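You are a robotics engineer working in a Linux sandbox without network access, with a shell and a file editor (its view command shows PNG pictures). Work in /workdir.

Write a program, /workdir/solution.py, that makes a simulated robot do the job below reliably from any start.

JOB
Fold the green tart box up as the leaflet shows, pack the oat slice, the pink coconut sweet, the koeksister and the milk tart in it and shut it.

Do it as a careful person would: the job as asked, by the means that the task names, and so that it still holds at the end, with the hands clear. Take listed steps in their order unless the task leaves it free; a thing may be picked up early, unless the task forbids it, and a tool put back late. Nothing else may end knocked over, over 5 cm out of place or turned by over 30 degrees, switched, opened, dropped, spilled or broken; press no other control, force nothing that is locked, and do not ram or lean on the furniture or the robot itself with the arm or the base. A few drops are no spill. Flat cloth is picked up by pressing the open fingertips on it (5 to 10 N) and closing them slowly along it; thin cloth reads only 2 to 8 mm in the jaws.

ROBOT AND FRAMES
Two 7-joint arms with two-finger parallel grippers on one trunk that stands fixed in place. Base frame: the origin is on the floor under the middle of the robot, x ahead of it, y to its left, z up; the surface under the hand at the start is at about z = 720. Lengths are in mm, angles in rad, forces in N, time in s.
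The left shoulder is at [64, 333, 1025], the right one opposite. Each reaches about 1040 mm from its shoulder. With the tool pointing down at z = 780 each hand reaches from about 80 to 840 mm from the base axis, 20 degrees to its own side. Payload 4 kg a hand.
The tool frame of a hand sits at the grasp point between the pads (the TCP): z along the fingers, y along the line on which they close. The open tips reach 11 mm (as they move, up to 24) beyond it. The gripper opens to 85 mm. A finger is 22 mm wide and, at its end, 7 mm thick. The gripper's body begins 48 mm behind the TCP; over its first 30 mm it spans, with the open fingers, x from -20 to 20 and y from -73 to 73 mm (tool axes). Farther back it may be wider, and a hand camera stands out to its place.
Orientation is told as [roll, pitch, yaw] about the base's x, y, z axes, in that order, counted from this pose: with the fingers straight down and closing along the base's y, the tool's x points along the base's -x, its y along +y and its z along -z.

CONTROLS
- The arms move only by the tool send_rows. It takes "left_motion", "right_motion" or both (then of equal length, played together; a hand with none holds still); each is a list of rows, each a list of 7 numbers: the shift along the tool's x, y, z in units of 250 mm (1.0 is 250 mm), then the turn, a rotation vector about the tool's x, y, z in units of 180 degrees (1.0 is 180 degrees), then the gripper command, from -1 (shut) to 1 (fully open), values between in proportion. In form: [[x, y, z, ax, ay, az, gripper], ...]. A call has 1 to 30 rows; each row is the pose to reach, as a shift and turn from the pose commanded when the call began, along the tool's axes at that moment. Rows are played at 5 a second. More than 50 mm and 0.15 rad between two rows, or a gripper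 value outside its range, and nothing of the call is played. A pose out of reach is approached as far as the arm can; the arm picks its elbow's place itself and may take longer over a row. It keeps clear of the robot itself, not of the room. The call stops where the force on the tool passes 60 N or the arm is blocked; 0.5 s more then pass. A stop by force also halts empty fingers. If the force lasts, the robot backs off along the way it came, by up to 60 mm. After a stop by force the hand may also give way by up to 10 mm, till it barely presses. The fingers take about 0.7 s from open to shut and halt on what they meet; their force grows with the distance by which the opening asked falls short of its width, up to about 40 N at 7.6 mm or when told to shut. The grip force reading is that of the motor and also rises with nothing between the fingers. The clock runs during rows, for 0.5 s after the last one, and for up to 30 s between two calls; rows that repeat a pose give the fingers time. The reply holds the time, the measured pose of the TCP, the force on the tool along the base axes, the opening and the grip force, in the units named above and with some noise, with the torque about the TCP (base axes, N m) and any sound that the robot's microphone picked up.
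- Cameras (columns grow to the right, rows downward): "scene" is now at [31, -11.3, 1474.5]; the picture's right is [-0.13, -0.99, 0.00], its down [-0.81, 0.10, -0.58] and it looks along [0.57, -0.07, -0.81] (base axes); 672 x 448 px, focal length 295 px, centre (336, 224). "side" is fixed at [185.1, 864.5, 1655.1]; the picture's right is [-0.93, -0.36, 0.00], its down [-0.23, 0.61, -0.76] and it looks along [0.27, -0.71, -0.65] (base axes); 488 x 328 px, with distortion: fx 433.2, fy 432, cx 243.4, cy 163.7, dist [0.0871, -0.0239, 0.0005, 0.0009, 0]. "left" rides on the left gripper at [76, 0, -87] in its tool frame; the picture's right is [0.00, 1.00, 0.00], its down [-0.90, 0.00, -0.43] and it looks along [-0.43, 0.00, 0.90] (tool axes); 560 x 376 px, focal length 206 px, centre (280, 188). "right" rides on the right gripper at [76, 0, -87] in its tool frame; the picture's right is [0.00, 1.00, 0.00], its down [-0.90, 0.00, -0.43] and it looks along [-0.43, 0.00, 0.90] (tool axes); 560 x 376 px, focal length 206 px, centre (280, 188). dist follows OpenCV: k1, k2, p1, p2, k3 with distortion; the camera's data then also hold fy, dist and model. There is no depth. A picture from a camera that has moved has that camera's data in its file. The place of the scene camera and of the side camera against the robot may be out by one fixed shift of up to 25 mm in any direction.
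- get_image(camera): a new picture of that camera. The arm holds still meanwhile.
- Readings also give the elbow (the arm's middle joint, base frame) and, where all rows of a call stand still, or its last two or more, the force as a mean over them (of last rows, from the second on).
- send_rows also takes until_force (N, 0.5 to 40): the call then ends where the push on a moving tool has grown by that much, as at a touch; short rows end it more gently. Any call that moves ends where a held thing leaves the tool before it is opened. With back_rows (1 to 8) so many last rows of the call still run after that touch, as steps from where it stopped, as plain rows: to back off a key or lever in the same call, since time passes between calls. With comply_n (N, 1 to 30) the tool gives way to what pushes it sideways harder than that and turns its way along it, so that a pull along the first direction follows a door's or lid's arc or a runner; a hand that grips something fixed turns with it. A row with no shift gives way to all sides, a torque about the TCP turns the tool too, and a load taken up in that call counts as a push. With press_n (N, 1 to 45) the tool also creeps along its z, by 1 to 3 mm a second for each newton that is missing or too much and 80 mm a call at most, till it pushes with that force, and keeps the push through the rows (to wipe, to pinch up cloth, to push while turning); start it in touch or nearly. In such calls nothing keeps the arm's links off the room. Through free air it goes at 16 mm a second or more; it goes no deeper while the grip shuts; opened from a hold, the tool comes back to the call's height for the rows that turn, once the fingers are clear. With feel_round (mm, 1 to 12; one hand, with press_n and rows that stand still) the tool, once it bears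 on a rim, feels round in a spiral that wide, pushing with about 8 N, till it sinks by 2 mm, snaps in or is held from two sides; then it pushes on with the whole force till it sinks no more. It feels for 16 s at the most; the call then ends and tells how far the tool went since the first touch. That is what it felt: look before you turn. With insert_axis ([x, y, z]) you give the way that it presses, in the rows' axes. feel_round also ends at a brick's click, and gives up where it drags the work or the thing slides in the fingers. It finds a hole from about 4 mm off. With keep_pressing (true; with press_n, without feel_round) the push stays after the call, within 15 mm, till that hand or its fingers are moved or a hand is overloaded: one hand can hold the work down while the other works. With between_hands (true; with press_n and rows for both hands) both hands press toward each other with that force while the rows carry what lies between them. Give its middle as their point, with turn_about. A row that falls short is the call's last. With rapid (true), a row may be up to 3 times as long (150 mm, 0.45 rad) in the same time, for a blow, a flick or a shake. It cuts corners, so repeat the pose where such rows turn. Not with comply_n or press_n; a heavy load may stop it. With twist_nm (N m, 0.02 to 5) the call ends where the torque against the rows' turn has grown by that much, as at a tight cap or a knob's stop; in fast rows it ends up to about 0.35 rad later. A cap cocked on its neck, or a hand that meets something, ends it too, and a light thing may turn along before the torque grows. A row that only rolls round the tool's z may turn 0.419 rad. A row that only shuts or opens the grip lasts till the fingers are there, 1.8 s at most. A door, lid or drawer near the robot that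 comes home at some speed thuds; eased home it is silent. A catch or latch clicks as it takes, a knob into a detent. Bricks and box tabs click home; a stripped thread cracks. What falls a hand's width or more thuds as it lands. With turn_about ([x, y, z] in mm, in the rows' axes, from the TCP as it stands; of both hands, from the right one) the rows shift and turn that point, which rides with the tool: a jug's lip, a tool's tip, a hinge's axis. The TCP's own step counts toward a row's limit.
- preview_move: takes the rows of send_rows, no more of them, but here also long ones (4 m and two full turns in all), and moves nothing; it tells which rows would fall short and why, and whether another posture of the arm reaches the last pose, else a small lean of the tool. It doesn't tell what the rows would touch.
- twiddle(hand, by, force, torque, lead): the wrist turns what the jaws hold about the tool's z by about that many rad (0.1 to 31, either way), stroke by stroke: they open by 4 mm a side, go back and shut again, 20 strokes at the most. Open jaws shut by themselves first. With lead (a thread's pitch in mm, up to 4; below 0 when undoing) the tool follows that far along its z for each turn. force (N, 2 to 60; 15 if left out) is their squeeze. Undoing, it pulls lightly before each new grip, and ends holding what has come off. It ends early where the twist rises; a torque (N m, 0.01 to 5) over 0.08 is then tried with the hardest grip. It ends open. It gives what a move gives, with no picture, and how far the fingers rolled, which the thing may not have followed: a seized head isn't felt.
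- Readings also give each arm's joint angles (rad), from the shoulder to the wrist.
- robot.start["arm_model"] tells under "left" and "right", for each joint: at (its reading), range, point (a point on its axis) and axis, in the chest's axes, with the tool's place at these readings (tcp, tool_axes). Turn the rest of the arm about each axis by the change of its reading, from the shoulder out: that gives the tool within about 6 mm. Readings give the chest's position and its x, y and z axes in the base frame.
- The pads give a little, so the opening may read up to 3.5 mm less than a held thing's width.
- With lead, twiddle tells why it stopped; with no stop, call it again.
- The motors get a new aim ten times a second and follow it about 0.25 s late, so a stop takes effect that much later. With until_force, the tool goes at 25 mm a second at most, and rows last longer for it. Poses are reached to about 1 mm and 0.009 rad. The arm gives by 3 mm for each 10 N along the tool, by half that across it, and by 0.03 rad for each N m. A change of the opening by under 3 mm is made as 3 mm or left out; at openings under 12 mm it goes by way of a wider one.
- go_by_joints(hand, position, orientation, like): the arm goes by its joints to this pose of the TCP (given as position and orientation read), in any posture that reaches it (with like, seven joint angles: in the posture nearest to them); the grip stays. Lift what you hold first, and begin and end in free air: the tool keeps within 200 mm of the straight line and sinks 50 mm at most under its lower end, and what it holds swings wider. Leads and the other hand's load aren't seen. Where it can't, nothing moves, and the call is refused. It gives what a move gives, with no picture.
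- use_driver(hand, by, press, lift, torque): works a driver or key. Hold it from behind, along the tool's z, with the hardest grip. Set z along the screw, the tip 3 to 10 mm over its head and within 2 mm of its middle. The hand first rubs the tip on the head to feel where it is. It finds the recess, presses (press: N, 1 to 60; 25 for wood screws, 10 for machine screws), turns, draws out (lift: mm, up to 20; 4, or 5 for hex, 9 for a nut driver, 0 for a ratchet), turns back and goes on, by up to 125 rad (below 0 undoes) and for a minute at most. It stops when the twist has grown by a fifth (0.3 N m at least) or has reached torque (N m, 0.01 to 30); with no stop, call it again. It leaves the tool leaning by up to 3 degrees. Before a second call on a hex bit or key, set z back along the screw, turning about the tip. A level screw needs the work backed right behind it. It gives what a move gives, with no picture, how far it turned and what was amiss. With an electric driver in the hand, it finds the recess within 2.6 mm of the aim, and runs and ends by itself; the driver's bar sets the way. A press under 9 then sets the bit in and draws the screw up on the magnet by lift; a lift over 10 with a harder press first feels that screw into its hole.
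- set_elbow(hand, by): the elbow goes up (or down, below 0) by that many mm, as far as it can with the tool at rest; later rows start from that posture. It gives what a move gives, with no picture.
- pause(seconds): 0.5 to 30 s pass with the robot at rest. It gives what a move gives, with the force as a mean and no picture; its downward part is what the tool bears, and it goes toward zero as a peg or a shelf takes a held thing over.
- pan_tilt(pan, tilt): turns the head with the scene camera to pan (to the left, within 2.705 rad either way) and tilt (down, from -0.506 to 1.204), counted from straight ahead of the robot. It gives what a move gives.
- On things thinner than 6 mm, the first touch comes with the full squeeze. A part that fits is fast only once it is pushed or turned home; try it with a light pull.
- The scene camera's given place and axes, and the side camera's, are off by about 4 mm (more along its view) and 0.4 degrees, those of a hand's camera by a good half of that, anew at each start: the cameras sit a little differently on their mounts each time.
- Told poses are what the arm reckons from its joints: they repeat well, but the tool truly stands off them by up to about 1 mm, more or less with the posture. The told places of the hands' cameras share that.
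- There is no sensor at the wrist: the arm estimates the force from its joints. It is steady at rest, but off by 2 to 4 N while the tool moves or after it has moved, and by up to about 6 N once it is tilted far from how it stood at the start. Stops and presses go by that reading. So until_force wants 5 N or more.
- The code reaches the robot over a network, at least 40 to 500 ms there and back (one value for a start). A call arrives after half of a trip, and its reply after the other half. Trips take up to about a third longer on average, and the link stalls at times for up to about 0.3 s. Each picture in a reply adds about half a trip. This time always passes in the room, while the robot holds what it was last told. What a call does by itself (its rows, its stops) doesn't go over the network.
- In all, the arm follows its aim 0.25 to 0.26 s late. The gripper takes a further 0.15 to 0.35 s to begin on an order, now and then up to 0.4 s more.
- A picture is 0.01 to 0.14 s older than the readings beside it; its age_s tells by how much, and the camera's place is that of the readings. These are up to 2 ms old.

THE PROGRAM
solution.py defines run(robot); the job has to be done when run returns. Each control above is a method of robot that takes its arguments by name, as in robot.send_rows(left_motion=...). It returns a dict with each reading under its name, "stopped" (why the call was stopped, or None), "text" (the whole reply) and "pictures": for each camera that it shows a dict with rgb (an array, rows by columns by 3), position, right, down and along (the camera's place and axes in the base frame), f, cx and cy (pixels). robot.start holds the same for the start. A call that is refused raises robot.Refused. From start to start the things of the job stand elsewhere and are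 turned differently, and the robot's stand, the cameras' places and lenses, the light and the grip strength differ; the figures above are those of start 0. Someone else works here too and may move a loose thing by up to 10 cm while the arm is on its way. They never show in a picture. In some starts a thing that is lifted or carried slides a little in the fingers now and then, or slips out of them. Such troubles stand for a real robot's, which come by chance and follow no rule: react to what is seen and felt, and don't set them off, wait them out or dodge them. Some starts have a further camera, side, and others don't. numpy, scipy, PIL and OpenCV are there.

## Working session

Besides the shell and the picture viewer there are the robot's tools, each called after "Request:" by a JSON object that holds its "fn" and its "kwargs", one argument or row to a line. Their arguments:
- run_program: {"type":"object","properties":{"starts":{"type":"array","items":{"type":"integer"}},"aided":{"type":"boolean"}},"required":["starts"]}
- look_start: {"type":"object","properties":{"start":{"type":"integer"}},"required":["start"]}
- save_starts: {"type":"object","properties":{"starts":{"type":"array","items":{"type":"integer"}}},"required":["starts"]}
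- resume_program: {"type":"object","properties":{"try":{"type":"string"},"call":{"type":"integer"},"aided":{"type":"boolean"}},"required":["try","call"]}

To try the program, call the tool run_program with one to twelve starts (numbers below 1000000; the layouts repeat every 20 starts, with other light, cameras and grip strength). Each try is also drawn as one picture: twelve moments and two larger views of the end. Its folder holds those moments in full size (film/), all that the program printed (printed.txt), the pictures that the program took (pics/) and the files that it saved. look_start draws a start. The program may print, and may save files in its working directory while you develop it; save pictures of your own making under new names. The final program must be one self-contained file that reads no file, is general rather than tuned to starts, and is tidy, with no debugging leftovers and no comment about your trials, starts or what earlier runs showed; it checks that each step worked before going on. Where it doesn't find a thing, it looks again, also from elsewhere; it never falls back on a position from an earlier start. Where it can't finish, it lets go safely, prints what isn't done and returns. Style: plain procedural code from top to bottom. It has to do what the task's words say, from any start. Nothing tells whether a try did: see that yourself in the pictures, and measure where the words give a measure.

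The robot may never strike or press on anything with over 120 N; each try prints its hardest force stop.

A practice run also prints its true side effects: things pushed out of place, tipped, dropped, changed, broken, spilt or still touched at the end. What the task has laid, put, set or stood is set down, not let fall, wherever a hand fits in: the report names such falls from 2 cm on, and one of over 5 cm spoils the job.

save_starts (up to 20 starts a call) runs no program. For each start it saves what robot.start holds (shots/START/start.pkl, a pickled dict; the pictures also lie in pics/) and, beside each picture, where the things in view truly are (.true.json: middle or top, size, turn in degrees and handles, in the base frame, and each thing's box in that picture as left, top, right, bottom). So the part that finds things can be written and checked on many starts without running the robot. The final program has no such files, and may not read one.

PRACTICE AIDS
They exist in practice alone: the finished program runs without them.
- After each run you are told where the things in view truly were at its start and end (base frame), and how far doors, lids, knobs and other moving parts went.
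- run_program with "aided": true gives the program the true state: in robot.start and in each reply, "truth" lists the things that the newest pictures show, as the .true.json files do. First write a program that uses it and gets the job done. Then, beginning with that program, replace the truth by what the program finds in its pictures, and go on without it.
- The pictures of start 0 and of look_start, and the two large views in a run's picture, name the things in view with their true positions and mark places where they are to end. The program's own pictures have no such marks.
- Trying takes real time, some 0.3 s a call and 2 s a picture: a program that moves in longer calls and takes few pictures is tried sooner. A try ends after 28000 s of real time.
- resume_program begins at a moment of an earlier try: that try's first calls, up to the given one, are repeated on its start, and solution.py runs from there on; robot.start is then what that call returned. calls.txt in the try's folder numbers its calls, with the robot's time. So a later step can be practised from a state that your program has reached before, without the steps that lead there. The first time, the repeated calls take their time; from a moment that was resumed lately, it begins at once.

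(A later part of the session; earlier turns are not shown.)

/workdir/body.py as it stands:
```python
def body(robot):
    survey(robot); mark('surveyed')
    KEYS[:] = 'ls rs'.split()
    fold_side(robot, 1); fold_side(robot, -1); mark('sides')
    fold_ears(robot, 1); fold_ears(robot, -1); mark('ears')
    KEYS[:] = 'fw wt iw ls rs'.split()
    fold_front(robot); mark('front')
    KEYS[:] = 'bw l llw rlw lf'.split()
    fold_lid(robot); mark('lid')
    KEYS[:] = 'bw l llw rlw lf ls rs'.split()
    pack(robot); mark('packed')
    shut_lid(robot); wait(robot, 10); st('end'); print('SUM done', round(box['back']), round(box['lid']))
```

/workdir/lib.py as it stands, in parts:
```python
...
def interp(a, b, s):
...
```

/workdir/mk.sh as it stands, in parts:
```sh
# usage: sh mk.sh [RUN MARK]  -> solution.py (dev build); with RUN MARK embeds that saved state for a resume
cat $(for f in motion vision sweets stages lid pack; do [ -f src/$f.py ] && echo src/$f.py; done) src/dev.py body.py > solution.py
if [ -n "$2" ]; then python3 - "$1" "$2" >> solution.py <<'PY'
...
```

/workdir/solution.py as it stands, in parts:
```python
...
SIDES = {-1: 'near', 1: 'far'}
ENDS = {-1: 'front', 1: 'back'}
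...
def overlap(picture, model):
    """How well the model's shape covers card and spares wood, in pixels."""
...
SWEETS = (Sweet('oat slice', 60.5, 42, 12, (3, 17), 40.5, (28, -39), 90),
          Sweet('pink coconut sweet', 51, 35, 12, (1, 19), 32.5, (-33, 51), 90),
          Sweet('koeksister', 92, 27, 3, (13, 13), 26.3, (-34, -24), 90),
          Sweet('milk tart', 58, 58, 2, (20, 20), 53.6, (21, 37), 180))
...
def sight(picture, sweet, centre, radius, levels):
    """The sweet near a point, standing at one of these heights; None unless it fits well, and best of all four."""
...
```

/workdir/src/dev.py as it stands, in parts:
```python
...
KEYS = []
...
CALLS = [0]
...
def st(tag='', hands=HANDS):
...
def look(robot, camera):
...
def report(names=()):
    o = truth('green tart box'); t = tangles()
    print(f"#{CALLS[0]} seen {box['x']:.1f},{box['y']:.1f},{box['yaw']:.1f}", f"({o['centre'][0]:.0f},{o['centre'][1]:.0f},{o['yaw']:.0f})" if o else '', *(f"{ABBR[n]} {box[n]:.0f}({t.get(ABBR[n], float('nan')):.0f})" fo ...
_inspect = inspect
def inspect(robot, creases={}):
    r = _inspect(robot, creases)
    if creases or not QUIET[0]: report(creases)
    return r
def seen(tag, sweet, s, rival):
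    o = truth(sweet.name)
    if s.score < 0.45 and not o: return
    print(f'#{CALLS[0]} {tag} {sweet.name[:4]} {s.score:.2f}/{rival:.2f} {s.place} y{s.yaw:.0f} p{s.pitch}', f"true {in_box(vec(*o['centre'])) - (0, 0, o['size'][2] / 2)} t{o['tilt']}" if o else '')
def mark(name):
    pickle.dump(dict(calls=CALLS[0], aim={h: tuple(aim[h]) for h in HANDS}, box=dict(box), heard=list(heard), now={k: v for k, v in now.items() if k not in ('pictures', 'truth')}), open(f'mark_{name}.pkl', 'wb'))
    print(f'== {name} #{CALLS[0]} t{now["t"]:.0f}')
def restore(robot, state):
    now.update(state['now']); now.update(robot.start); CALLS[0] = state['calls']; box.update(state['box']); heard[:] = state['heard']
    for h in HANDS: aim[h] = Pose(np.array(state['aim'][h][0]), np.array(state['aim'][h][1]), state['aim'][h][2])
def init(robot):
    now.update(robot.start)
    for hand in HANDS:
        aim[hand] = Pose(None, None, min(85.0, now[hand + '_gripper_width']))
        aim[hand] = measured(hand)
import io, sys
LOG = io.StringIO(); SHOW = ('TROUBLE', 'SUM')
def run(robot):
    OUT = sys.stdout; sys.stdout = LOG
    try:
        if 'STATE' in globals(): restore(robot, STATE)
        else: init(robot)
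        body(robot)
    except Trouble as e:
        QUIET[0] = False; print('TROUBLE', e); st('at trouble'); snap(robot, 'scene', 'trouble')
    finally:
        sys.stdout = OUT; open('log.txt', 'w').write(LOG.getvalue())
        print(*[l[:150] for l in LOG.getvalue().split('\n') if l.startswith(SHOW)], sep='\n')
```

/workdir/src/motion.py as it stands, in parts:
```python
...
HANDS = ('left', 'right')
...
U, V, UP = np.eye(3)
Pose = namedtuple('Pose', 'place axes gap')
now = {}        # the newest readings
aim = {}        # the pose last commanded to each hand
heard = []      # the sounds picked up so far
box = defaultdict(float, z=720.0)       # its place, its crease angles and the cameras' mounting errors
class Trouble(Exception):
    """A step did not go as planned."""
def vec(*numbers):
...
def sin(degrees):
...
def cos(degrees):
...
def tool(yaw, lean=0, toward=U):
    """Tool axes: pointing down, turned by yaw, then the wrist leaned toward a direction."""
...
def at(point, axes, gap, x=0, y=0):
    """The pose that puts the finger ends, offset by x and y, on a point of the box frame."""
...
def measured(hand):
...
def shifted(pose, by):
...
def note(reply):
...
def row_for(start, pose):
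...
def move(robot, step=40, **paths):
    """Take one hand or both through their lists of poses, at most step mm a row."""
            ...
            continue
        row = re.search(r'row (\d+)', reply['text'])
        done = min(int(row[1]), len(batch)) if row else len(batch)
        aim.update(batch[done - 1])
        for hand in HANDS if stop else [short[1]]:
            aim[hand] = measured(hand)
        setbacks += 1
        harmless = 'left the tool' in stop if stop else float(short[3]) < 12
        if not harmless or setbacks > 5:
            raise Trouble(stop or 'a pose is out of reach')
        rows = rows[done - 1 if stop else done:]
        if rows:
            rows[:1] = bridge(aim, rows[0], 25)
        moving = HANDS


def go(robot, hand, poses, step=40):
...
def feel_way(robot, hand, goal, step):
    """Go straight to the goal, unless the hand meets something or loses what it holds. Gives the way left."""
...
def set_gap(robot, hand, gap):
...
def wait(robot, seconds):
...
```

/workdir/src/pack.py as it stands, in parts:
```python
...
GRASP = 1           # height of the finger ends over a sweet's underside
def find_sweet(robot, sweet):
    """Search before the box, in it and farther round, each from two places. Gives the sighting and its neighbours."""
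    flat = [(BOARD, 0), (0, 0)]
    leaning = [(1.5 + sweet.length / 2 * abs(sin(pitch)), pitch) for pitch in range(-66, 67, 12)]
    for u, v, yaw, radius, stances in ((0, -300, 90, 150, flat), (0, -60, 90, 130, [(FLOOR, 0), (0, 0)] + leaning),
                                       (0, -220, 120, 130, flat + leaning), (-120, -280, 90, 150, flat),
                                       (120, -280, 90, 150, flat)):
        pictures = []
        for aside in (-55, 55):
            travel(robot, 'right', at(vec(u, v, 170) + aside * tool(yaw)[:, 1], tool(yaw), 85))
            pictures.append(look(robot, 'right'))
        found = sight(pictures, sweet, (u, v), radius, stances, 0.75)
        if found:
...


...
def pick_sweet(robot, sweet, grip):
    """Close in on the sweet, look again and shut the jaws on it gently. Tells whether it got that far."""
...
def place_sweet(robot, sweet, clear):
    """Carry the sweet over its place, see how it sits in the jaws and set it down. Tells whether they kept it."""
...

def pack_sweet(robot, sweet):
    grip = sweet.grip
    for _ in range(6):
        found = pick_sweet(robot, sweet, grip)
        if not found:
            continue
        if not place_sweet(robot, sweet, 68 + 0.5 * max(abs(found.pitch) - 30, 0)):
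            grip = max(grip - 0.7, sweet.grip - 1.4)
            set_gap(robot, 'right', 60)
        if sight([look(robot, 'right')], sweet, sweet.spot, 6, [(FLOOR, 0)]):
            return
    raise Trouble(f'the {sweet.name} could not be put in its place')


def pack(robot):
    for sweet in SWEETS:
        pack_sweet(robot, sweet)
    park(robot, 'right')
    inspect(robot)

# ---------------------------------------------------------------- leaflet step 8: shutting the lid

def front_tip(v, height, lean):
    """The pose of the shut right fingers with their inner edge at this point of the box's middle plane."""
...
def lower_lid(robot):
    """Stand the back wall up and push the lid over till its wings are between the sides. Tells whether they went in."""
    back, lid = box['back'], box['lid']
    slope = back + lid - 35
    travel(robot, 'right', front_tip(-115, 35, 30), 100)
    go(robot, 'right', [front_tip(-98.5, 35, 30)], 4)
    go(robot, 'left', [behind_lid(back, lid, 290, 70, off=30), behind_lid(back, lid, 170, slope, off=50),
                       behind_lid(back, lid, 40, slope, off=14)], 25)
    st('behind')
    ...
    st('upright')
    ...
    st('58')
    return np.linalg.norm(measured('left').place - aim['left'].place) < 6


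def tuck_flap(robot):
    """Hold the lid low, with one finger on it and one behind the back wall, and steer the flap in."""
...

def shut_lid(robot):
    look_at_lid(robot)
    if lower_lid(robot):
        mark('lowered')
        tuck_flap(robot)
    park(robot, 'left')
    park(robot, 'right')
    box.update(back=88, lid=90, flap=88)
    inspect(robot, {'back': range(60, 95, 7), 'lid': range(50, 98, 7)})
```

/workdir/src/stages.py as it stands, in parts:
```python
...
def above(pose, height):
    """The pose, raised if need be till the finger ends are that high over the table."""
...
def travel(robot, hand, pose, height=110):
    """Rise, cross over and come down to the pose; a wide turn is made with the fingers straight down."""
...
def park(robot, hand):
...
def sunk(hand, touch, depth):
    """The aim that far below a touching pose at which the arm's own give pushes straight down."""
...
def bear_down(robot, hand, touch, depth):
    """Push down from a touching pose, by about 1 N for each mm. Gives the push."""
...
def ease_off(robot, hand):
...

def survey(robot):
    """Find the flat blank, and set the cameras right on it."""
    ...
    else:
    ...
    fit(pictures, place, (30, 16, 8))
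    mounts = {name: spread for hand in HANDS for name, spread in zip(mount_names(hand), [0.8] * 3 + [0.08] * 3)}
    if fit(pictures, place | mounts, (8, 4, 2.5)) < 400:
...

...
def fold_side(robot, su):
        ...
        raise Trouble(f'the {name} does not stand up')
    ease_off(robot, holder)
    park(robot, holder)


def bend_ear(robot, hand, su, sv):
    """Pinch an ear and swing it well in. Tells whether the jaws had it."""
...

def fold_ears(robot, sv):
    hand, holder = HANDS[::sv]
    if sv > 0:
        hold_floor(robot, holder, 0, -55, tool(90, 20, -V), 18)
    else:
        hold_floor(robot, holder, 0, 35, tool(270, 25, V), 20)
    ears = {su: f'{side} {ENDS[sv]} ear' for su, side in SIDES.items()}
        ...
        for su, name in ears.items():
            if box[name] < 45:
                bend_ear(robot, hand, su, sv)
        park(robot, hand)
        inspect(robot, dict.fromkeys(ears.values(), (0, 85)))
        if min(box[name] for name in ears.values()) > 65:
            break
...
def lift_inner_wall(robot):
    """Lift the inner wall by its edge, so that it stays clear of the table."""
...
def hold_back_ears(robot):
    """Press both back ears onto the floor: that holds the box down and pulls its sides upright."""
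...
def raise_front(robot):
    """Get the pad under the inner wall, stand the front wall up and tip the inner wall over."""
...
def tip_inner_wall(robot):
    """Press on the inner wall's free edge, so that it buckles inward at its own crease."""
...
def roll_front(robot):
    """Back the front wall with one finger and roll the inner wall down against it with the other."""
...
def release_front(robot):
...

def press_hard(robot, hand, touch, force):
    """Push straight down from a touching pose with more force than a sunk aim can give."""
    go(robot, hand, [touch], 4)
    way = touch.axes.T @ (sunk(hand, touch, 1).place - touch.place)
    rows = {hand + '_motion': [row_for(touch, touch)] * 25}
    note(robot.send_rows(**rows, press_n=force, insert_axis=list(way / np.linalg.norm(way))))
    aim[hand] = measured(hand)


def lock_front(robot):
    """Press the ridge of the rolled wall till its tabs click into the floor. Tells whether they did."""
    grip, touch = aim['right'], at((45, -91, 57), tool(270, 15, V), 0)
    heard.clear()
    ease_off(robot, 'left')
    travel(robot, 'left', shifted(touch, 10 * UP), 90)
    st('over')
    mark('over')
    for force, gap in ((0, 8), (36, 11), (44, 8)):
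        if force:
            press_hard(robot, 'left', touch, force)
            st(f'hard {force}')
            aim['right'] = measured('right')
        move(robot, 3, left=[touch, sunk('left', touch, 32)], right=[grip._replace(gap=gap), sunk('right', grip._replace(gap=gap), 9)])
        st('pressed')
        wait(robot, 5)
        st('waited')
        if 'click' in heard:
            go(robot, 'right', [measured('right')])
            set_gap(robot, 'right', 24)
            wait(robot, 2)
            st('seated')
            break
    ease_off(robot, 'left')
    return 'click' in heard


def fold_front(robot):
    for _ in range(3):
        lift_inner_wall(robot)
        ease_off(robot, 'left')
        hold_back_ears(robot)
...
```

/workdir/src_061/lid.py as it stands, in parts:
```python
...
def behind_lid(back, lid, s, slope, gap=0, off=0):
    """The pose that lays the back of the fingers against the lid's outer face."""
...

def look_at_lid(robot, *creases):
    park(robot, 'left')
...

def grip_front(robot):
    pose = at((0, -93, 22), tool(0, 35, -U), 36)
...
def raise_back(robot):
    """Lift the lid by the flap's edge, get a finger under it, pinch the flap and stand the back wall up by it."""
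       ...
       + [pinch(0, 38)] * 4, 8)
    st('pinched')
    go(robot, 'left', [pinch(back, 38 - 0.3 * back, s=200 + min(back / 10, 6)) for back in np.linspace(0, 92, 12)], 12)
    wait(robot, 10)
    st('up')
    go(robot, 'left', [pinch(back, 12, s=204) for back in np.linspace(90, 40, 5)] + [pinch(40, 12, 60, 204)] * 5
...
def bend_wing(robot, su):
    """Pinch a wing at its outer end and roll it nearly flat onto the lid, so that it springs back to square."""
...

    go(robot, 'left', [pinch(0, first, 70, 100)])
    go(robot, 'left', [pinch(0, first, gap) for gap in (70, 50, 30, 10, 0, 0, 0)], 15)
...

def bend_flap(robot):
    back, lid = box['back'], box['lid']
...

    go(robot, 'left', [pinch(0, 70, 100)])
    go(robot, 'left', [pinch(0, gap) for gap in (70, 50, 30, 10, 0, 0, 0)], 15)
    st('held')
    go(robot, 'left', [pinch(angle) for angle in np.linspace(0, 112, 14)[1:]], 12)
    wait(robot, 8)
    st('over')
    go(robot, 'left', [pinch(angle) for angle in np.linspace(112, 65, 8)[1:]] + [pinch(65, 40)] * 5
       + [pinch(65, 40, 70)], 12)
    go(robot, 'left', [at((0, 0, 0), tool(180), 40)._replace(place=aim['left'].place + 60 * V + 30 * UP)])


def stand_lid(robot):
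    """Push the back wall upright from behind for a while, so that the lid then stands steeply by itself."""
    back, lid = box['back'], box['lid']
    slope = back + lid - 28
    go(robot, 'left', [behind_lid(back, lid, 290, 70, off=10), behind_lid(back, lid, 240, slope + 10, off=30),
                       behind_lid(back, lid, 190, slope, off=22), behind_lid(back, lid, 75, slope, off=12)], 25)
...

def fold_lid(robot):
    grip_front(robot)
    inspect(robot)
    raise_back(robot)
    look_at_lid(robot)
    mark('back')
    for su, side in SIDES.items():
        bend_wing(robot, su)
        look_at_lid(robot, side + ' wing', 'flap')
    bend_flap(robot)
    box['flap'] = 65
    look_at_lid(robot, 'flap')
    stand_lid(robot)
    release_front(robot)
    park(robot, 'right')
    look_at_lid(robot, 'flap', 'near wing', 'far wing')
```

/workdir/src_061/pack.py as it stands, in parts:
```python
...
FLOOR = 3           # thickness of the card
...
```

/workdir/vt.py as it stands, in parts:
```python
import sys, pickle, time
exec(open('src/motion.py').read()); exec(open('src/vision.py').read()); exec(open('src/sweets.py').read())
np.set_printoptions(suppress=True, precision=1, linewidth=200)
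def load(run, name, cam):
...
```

```bash
cd /workdir; python3 - <<'E'
s=open('src/pack.py').read()
a=s.index("    for u, v, yaw, radius, stances in"); b=s.index("        pictures = []")
s=s[:a]+'''    for u, v, yaw, stances in ((0, -300, 90, flat), (0, 20, 90, [(FLOOR, 0)] + leaning), (0, -130, 90, flat + leaning),
                               (0, -270, 130, flat + leaning), (-120, -280, 90, flat), (120, -280, 90, flat)):
'''+s[b:]
s=s.replace("sight(pictures, sweet, (u, v), radius, stances, 0.75)","sight(pictures, sweet, (u, v), 140, stances)")
a=s.index("def pack_sweet"); b=s.index("\n\n# ---------------------------------------------------------------- leaflet step 8")
s=s[:a]+'''def pack_sweet(robot, sweet):
    grip = sweet.grip
    for _ in range(4):
        found = pick_sweet(robot, sweet, grip)
        if not found:
            continue
        try:
            kept = place_sweet(robot, sweet, 68 + 0.5 * max(abs(found.pitch) - 30, 0))
        except Trouble:
            feel_way(robot, 'right', shifted(aim['right'], -85 * UP), 3)
            raise
        if not kept:
            grip = max(grip - 0.7, sweet.grip - 1.4)
            set_gap(robot, 'right', 60)
        if sight([look(robot, 'right')], sweet, sweet.spot, 6, [(FLOOR, 0)]):
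            return
    raise Trouble(f'the {sweet.name} is not in its place')
'''+s[b:]
a=s.index("def shut_lid")
s=s[:a]+'''def shut_lid(robot):
    park(robot, 'right')
    look_at_lid(robot, 60)
    lower_lid(robot)
    mark('lowered')
    tuck_flap(robot)
    for hand in HANDS:
        park(robot, hand)
    wait(robot, 5)
    box.update(back=88, lid=92)
    inspect(robot, {'back': range(46, 95, 7), 'lid': range(50, 98, 7), 'flap': (20, 88)})
    if box['back'] < 78 or box['back'] + box['lid'] < 171:
        box['flap'] = 65
        raise Trouble('the lid does not stay shut')


# ---------------------------------------------------------------- the job

def let_go(robot):
    """Take the load off, open the jaws, and draw both hands back and away."""
    for hand in HANDS:
        aim[hand] = measured(hand)
    for hand in HANDS:
        try:
            set_gap(robot, hand, min(aim[hand].gap + 14, 85))
            go(robot, hand, [shifted(aim[hand], -80 * aim[hand].axes[:, 2])], 8)
            park(robot, hand)
        except (Trouble, robot.Refused) as trouble:
            print(f'The {hand} hand could not be parked: {trouble}.')


def attempt(robot, step, arguments):
    """Do a step, up to three times. Tells whether it worked."""
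    for _ in range(3):
        try:
            step(robot, *arguments)
            return True
        except (Trouble, robot.Refused) as trouble:
            print(f'Setback: {trouble}.')
            st('at trouble')
            let_go(robot)
    return False


def run(robot):
    steps = [('find the flat box', survey),
             *((f'fold up the {SIDES[su]} side', fold_side, su) for su in (1, -1)),
             *((f'fold in the {ENDS[sv]} ears', fold_ears, sv) for sv in (1, -1)),
             ('roll and lock the front wall', fold_front),
             ('fold the back wall, the wings and the flap', fold_lid),
             *((f'pack the {sweet.name}', pack_sweet, sweet) for sweet in SWEETS),
             ('shut the lid', shut_lid)]
    note(robot.start)
    for hand in HANDS:
        aim[hand] = Pose(None, None, min(now[hand + '_gripper_width'], 85))
        aim[hand] = measured(hand)
    for k, (_, step, *arguments) in enumerate(steps):
        if not attempt(robot, step, arguments):
            print('Not done:', '; '.join(name for name, *_ in steps[k:]) + '.')
            return
    print('The box is folded, packed and shut.')
'''
s=s.replace("""    \"\"\"Stand the back wall up and push the lid over till its wings are between the sides. Tells whether they went in.\"\"\"""","""    \"\"\"Stand the back wall up and push the lid over till its wings are between the sides.\"\"\"""")
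s=s.replace("""    return np.linalg.norm(measured('left').place - aim['left'].place) < 6
""","""    if np.linalg.norm(measured('left').place - aim['left'].place) > 6:
        go(robot, 'left', [behind_lid(93, 30, 44, 58), behind_lid(45, 20, 40, 30)], 6)
        raise Trouble('the wings do not go in between the sides')
""")
open('src/pack.py','w').write(s)

s=open('src/motion.py').read()
s=s.replace("setbacks > 5","setbacks > 12")
open('src/motion.py','w').write(s)

s=open('src/stages.py').read()
a=s.index("def inspect("); b=s.index("def survey(")
s=s[:a]+'''def inspect(robot, creases={}):
    """Measure the box's place, and each of the given creases within its range of angles."""
    def cover(change):
        return sum(overlap(picture, box | change) for picture in pictures)

    pictures = [look(robot, camera) for camera in ('scene', *HANDS)]
    for _ in range(12):
        for name, angles in creases.items():
            box.update(max(({name: angle} for angle in angles), key=cover))
        shift = max(({name: box[name] + size * unit} for name, unit in (('x', 4), ('y', 4), ('yaw', 1))
                     for size in (-8, -4, -2, 2, 4, 8)), key=cover)
        if cover(shift) < 1.03 * cover({}):
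            break
        box.update(shift)
        st(f'SUM shifted {shift}')
    if fit(pictures, dict(x=4, y=4, yaw=1.5) | dict.fromkeys(creases, 10)) < 40:
        raise Trouble('the outline of the box is unclear')


def hold_floor(robot, hand, u, v, axes, depth):
    """Press the box's floor down at this point; start anew if the box turns out to have moved."""
    for _ in range(3):
        touch = at((u, v, 4), axes, 0)
        travel(robot, hand, shifted(touch, 11 * UP))
        push = bear_down(robot, hand, touch, depth)
        inspect(robot)
        if push > 12 and np.linalg.norm(at((u, v, 4), axes, 0).place - touch.place) < 10:
            return
        ease_off(robot, hand)
    raise Trouble('the floor of the box is not under the fingers')


'''+s[b:]
s=s.replace("[0.8] * 3 + [0.08] * 3","[0.6] * 3 + [0.05] * 3")
a=s.index("def bend_ear("); b=s.index("def fold_ears(")
s=s[:a]+'''def bend_ear(robot, hand, su, sv, start):
    """Pinch an ear that stands at this angle and swing it well in."""
    def pinch(angle, gap=0, out=0, height=24):
        point = vec(su * (92 + out - 42 * sin(angle)), sv * (93 + 42 * cos(angle)), height)
        return at(point, tool(180 + su * sv * (angle - 90)), gap)

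    travel(robot, hand, pinch(start, 50, 6))
    go(robot, hand, [pinch(start, 30, 3), pinch(start, 10), pinch(start), pinch(start)], 2)
    if now[hand + '_gripper_width'] < 1.5:
        set_gap(robot, hand, 50)
        return
    go(robot, hand, [pinch(angle) for angle in np.linspace(start, 150, 21)[1:]], 10)
    wait(robot, 4)
    go(robot, hand, [pinch(angle) for angle in np.linspace(150, 85, 10)] + [pinch(85, 10)] + [pinch(85, 20)] * 3
       + [pinch(85, 20, height=45), pinch(85, 20, height=85)], 15)


'''+s[b:]
s=s.replace("""            if box[name] < 45:
                bend_ear(robot, hand, su, sv)""","""            if box[name] < 68:
                bend_ear(robot, hand, su, sv, max(box[name], 0))""").replace("(0, 85)))\n        if min(box[name] for name in ears.values()) > 65:","(0, 45, 85)))\n        if min(box[name] for name in ears.values()) >= 68:")
s=s.replace("""    if sv > 0:
        ease_off(robot, holder)
        park(robot, holder)
""","""    ease_off(robot, holder)
    park(robot, holder)
""")
a=s.index("def press_hard(")
s=s[:a]+'''def press_hard(robot, hand, touch, force):
    """Push straight down from a touching pose, harder than a sunk aim can."""
    go(robot, hand, [touch], 4)
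    way = touch.axes.T @ (sunk(hand, touch, 1).place - touch.place)
    rows = {hand + '_motion': [row_for(touch, touch)] * 30}
    note(robot.send_rows(**rows, press_n=force, insert_axis=[float(part) for part in way / np.linalg.norm(way)]))
    aim.update({hand: measured(hand) for hand in HANDS})


def lock_front(robot):
    """Press the ridge of the rolled wall till its tabs click into the floor, then seat it with the jaws open."""
    grip, touch = aim['right'], at((45, -91, 57), tool(270, 15, V), 0)
    heard.clear()
    ease_off(robot, 'left')
    travel(robot, 'left', shifted(touch, 10 * UP), 90)
    st('over')
    mark('over')
    for force, gap in ((0, 8.5), (36, 11.5), (44, 8.5)):
        if force:
            press_hard(robot, 'left', touch, force)
            st(f'SUM hard {force}')
        grip = grip._replace(gap=gap)
        move(robot, 3, left=[touch, sunk('left', touch, 32)], right=[grip, sunk('right', grip, 9)])
        st('pressed')
        wait(robot, 6)
        st('waited')
        if 'click' in heard:
            go(robot, 'right', [measured('right')])
            set_gap(robot, 'right', 24)
            wait(robot, 2)
            st('seated')
            ease_off(robot, 'left')
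            return
    ease_off(robot, 'left')
    hold_back_ears(robot)


def look_at_front(robot):
    park(robot, 'right')
    inspect(robot, {'front': range(0, 90, 8), 'inner': range(0, 100, 10)})


def fold_front(robot):
    look_at_front(robot)
    if box['front'] < 35:
        hold_floor(robot, 'left', 0, 35, tool(270, 25, V), 20)
        lift_inner_wall(robot)
        ease_off(robot, 'left')
    hold_back_ears(robot)
    if box['front'] < 35:
        raise_front(robot)
        box.update(ridge=6, inner=18)
        look_at_front(robot)
        if box['front'] < 35:
            raise Trouble('the front wall does not stand up')
    if box['ridge'] < 30:
        tip_inner_wall(robot)
    box.update(ridge=35, inner=75)
    roll_front(robot)
    lock_front(robot)
    release_front(robot)
    ease_off(robot, 'left')
    for hand in HANDS:
        park(robot, hand)
    box.update(front=90, ridge=90, inner=90)
    inspect(robot, {'front': (50, 70, 90)})
    if box['front'] < 80:
        box.update(ridge=35, inner=75)
        raise Trouble('the front wall does not stay locked')
'''
open('src/stages.py','w').write(s)

s=open('src/lid.py').read()
a=s.index("def look_at_lid"); b=s.index("def grip_front")
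s=s[:a]+'''def look_at_lid(robot, most=30, **creases):
    """Measure the back wall, the lid, which is folded by that many degrees at most, and any further creases."""
    park(robot, 'left')
    inspect(robot, {'back': range(0, 70, 8), 'lid': range(0, most + 1, 6)} | creases)


def pinching():
    return 1.5 < now['left_gripper_width'] < 7


'''+s[b:]
s=s.replace("""    st('pinched')
""","""    st('pinched')
    if not pinching():
        raise Trouble('the flap is not between the fingers')
""")
a=s.index("    go(robot, 'left', [pinch(0, first, 70, 100)])"); b=s.index("def bend_flap")
s=s[:a]+'''    start = box[name] if box[name] > 12 else 0
    go(robot, 'left', [pinch(start, 70, 100)])
    go(robot, 'left', [pinch(start, gap) for gap in (70, 50, 30, 10, 0, 0, 0)], 15)
    if not pinching():
        raise Trouble(f'the {name} is not between the fingers')
    go(robot, 'left', [pinch(angle) for angle in np.linspace(start, 158, 20)[1:]], 10)
    wait(robot, 8)
    st('wing')
    go(robot, 'left', [pinch(angle) for angle in np.linspace(150, 100, 7)] + [pinch(100, 20)] * 4
       + [pinch(100, 20, 90)], 15)
    box['flap'] = -18
    look_at_lid(robot, **{name: range(0, 100, 13)})
    if box[name] < 82:
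        raise Trouble(f'the {name} does not stay folded')


'''+s[b:]
s=s.replace("""    back, lid = box['back'], box['lid']
    along = vec(0, cos(back + lid), sin(back + lid))
    first, last = (20, 20) if su < 0 else (0, 35)

    def pinch(angle, tilt, gap=0, clear=0):
""","""    name, back, lid = SIDES[su] + ' wing', box['back'], box['lid']
    along = vec(0, cos(back + lid), sin(back + lid))

    def pinch(angle, gap=0, clear=0):
        tilt = 20 if su < 0 else np.interp(angle, (55, 100), (0, 35))
""")
a=s.index("    go(robot, 'left', [pinch(0, 70, 100)])"); b=s.index("def stand_lid")
s=s[:a]+'''    go(robot, 'left', [pinch(0, 70, 100)])
    go(robot, 'left', [pinch(0, gap) for gap in (70, 50, 30, 10, 0, 0, 0)], 15)
    go(robot, 'left', [pinch(angle) for angle in np.linspace(0, 112, 14)[1:]], 12)
    wait(robot, 8)
    st('over')
    held = pinching()
    go(robot, 'left', [pinch(angle) for angle in np.linspace(112, 65, 8)[1:]] + [pinch(65, 40)] * 5
       + [pinch(65, 40, 70)], 12)
    go(robot, 'left', [shifted(aim['left'], 60 * V + 30 * UP)._replace(axes=tool(180))])
    if not held:
        raise Trouble('the flap has slipped out of the fingers')
    box['flap'] = 65
    look_at_lid(robot)


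'''+s[b:]
a=s.index("def fold_lid")
s=s[:a]+'''def fold_lid(robot):
    look_at_lid(robot)
    grip_front(robot)
    inspect(robot)
    if box['back'] < 20:
        raise_back(robot)
        look_at_lid(robot)
        if box['back'] < 20:
            raise Trouble('the back wall does not rise')
    mark('back')
    for su, side in SIDES.items():
        if box[side + ' wing'] < 82:
            bend_wing(robot, su)
    if box['flap'] < 50:
        bend_flap(robot)
    stand_lid(robot)
    release_front(robot)
    park(robot, 'right')
    look_at_lid(robot)
    if box['back'] + box['lid'] > 80:
        raise Trouble('the lid hangs over the box')
'''
open('src/lid.py','w').write(s)

s=open('src/dev.py').read()
a=s.index("def init(robot)")
s=s[:a]+'''import io, sys
LOG = io.StringIO(); SHOW = ('TROUBLE', 'SUM', 'Setback', 'Not done', 'The ')
_run, _attempt, _fit, STEP = run, attempt, fit, [0]
def fit(*a, **k):
    n = _fit(*a, **k); AGREE[0] = n; return n
AGREE = [0]
def attempt(robot, step, arguments):
    STEP[0] += 1
    if STEP[0] == 1:
        CALLS[0] = 0
        if 'STATE' in globals(): restore(robot, STATE); FIRST[0] = STATE.get('step', globals().get('FROM'))
    if STEP[0] <= FIRST[0]: return True
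    KEYS[:] = {'fold_front': 'fw wt iw ls rs', 'fold_lid': 'bw l llw rlw lf', 'shut_lid': 'bw l llw rlw lf ls rs'}.get(step.__name__, 'none').split()
    r = _attempt(robot, step, arguments); mark(f's{STEP[0]}', STEP[0]); return r
FIRST = [0]
def run(robot):
    OUT = sys.stdout; sys.stdout = LOG
    try:
        if 'body' in globals(): restore(robot, STATE); body(robot)
        else: _run(robot)
    except Trouble as e:
        print('TROUBLE', e); st('at trouble')
    finally:
        sys.stdout = OUT; open('log.txt', 'w').write(LOG.getvalue())
        print(*[l[:150] for l in LOG.getvalue().split('\\n') if any(k in l[:10] for k in SHOW) or 'body' in globals()][:60], sep='\\n')
'''
s=s.replace("def mark(name):\n    pickle.dump(dict(calls=CALLS[0],","def mark(name, step=None):\n    pickle.dump(dict(**({'step': step} if step else {}), calls=CALLS[0],")
s=s.replace("""print(f"#{CALLS[0]} seen {box""","""print(f"#{CALLS[0]} seen n{AGREE[0]} {box""")
open('src/dev.py','w').write(s)
E
: > body.py; sh mk.sh; python3 -m pyflakes solution.py 2>/dev/null | head; sed -n '/^def bend_wing/,/^def bend_flap/p' src/lid.py
```

```text
def bend_wing(robot, su):
    """Pinch a wing at its outer end and roll it nearly flat onto the lid, so that it springs back to square."""
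    name, back, lid = SIDES[su] + ' wing', box['back'], box['lid']
    along = vec(0, cos(back + lid), sin(back + lid))

    def pinch(angle, gap=0, clear=0):
        tilt = 20 if su < 0 else np.interp(angle, (55, 100), (0, 35))
        out = su * cos(angle) * U + sin(angle) * np.cross(U, along)
        pivot = turn(np.cross(along, out), tilt)
        point = lid_point(back, lid, 156, u=su * 87) + 36.5 * out + pivot @ (2.5 * out - (7 - clear) * along)
        return at(point, pivot @ tool(180 - su * angle, 90 - back - lid, V), gap)

    start = box[name] if box[name] > 12 else 0
    go(robot, 'left', [pinch(start, 70, 100)])
    go(robot, 'left', [pinch(start, gap) for gap in (70, 50, 30, 10, 0, 0, 0)], 15)
    if not pinching():
        raise Trouble(f'the {name} is not between the fingers')
    go(robot, 'left', [pinch(angle) for angle in np.linspace(start, 158, 20)[1:]], 10)
    wait(robot, 8)
    st('wing')
    go(robot, 'left', [pinch(angle) for angle in np.linspace(150, 100, 7)] + [pinch(100, 20)] * 4
       + [pinch(100, 20, 90)], 15)
    box['flap'] = -18
    look_at_lid(robot, **{name: range(0, 100, 13)})
    if box[name] < 82:
        raise Trouble(f'the {name} does not stay folded')


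def bend_flap(robot):
```

```bash
cd /workdir; python3 - <<'E'
s=open('src/lid.py').read()
s=s.replace("np.interp(angle, (55, 100), (0, 35))","np.interp(angle, (78, 100), (0, 35))")
open('src/lid.py','w').write(s)
s=open('src/pack.py').read()
s=s.replace("tool(yaw)[:, 1], tool(yaw), 85))","tool(yaw)[:, 1], tool(yaw), aim['right'].gap))")
a=s.index("def pack_sweet"); b=s.index("\n\n# ---------------------------------------------------------------- leaflet step 8")
s=s[:a]+'''def pack_sweet(robot, sweet):
    grip = sweet.grip
    set_gap(robot, 'right', 85)
    try:
        for _ in range(4):
            found = pick_sweet(robot, sweet, grip)
            if not found:
                continue
            if not place_sweet(robot, sweet, 68 + 0.5 * max(abs(found.pitch) - 30, 0)):
                grip = max(grip - 0.7, sweet.grip - 1.4)
            if sight([look(robot, 'right')], sweet, sweet.spot, 6, [(FLOOR, 0)]):
                return
        raise Trouble(f'the {sweet.name} is not in its place')
    except Trouble:
        if aim['right'].gap <= sweet.grip:      # it may still be in the jaws, which must not open high up
            low = at((*sweet.spot, FLOOR + GRASP), tool(sweet.yaw), aim['right'].gap)
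            travel(robot, 'right', above(low, 68), 68)
            feel_way(robot, 'right', low, 3)
        raise
'''+s[b:]
open('src/pack.py','w').write(s)
E
sh mk.sh; python3 -c "
import pickle,glob
s=pickle.load(open(glob.glob('shots/*/start.pkl')[0],'rb')); print(list(s))"
```

```text
['stopped', 'text', 't', 'left_position', 'left_orientation', 'left_contact_force', 'left_torque', 'left_gripper_width', 'left_finger_force', 'left_joint angles', 'left_elbow', 'right_position', 'right_orientation', 'right_contact_force', 'right_torque', 'right_gripper_width', 'right_finger_force', 'right_joint angles', 'right_elbow', 'chest position', 'chest axes', 'head pan, tilt', 'pictures', 'arm_model']
```

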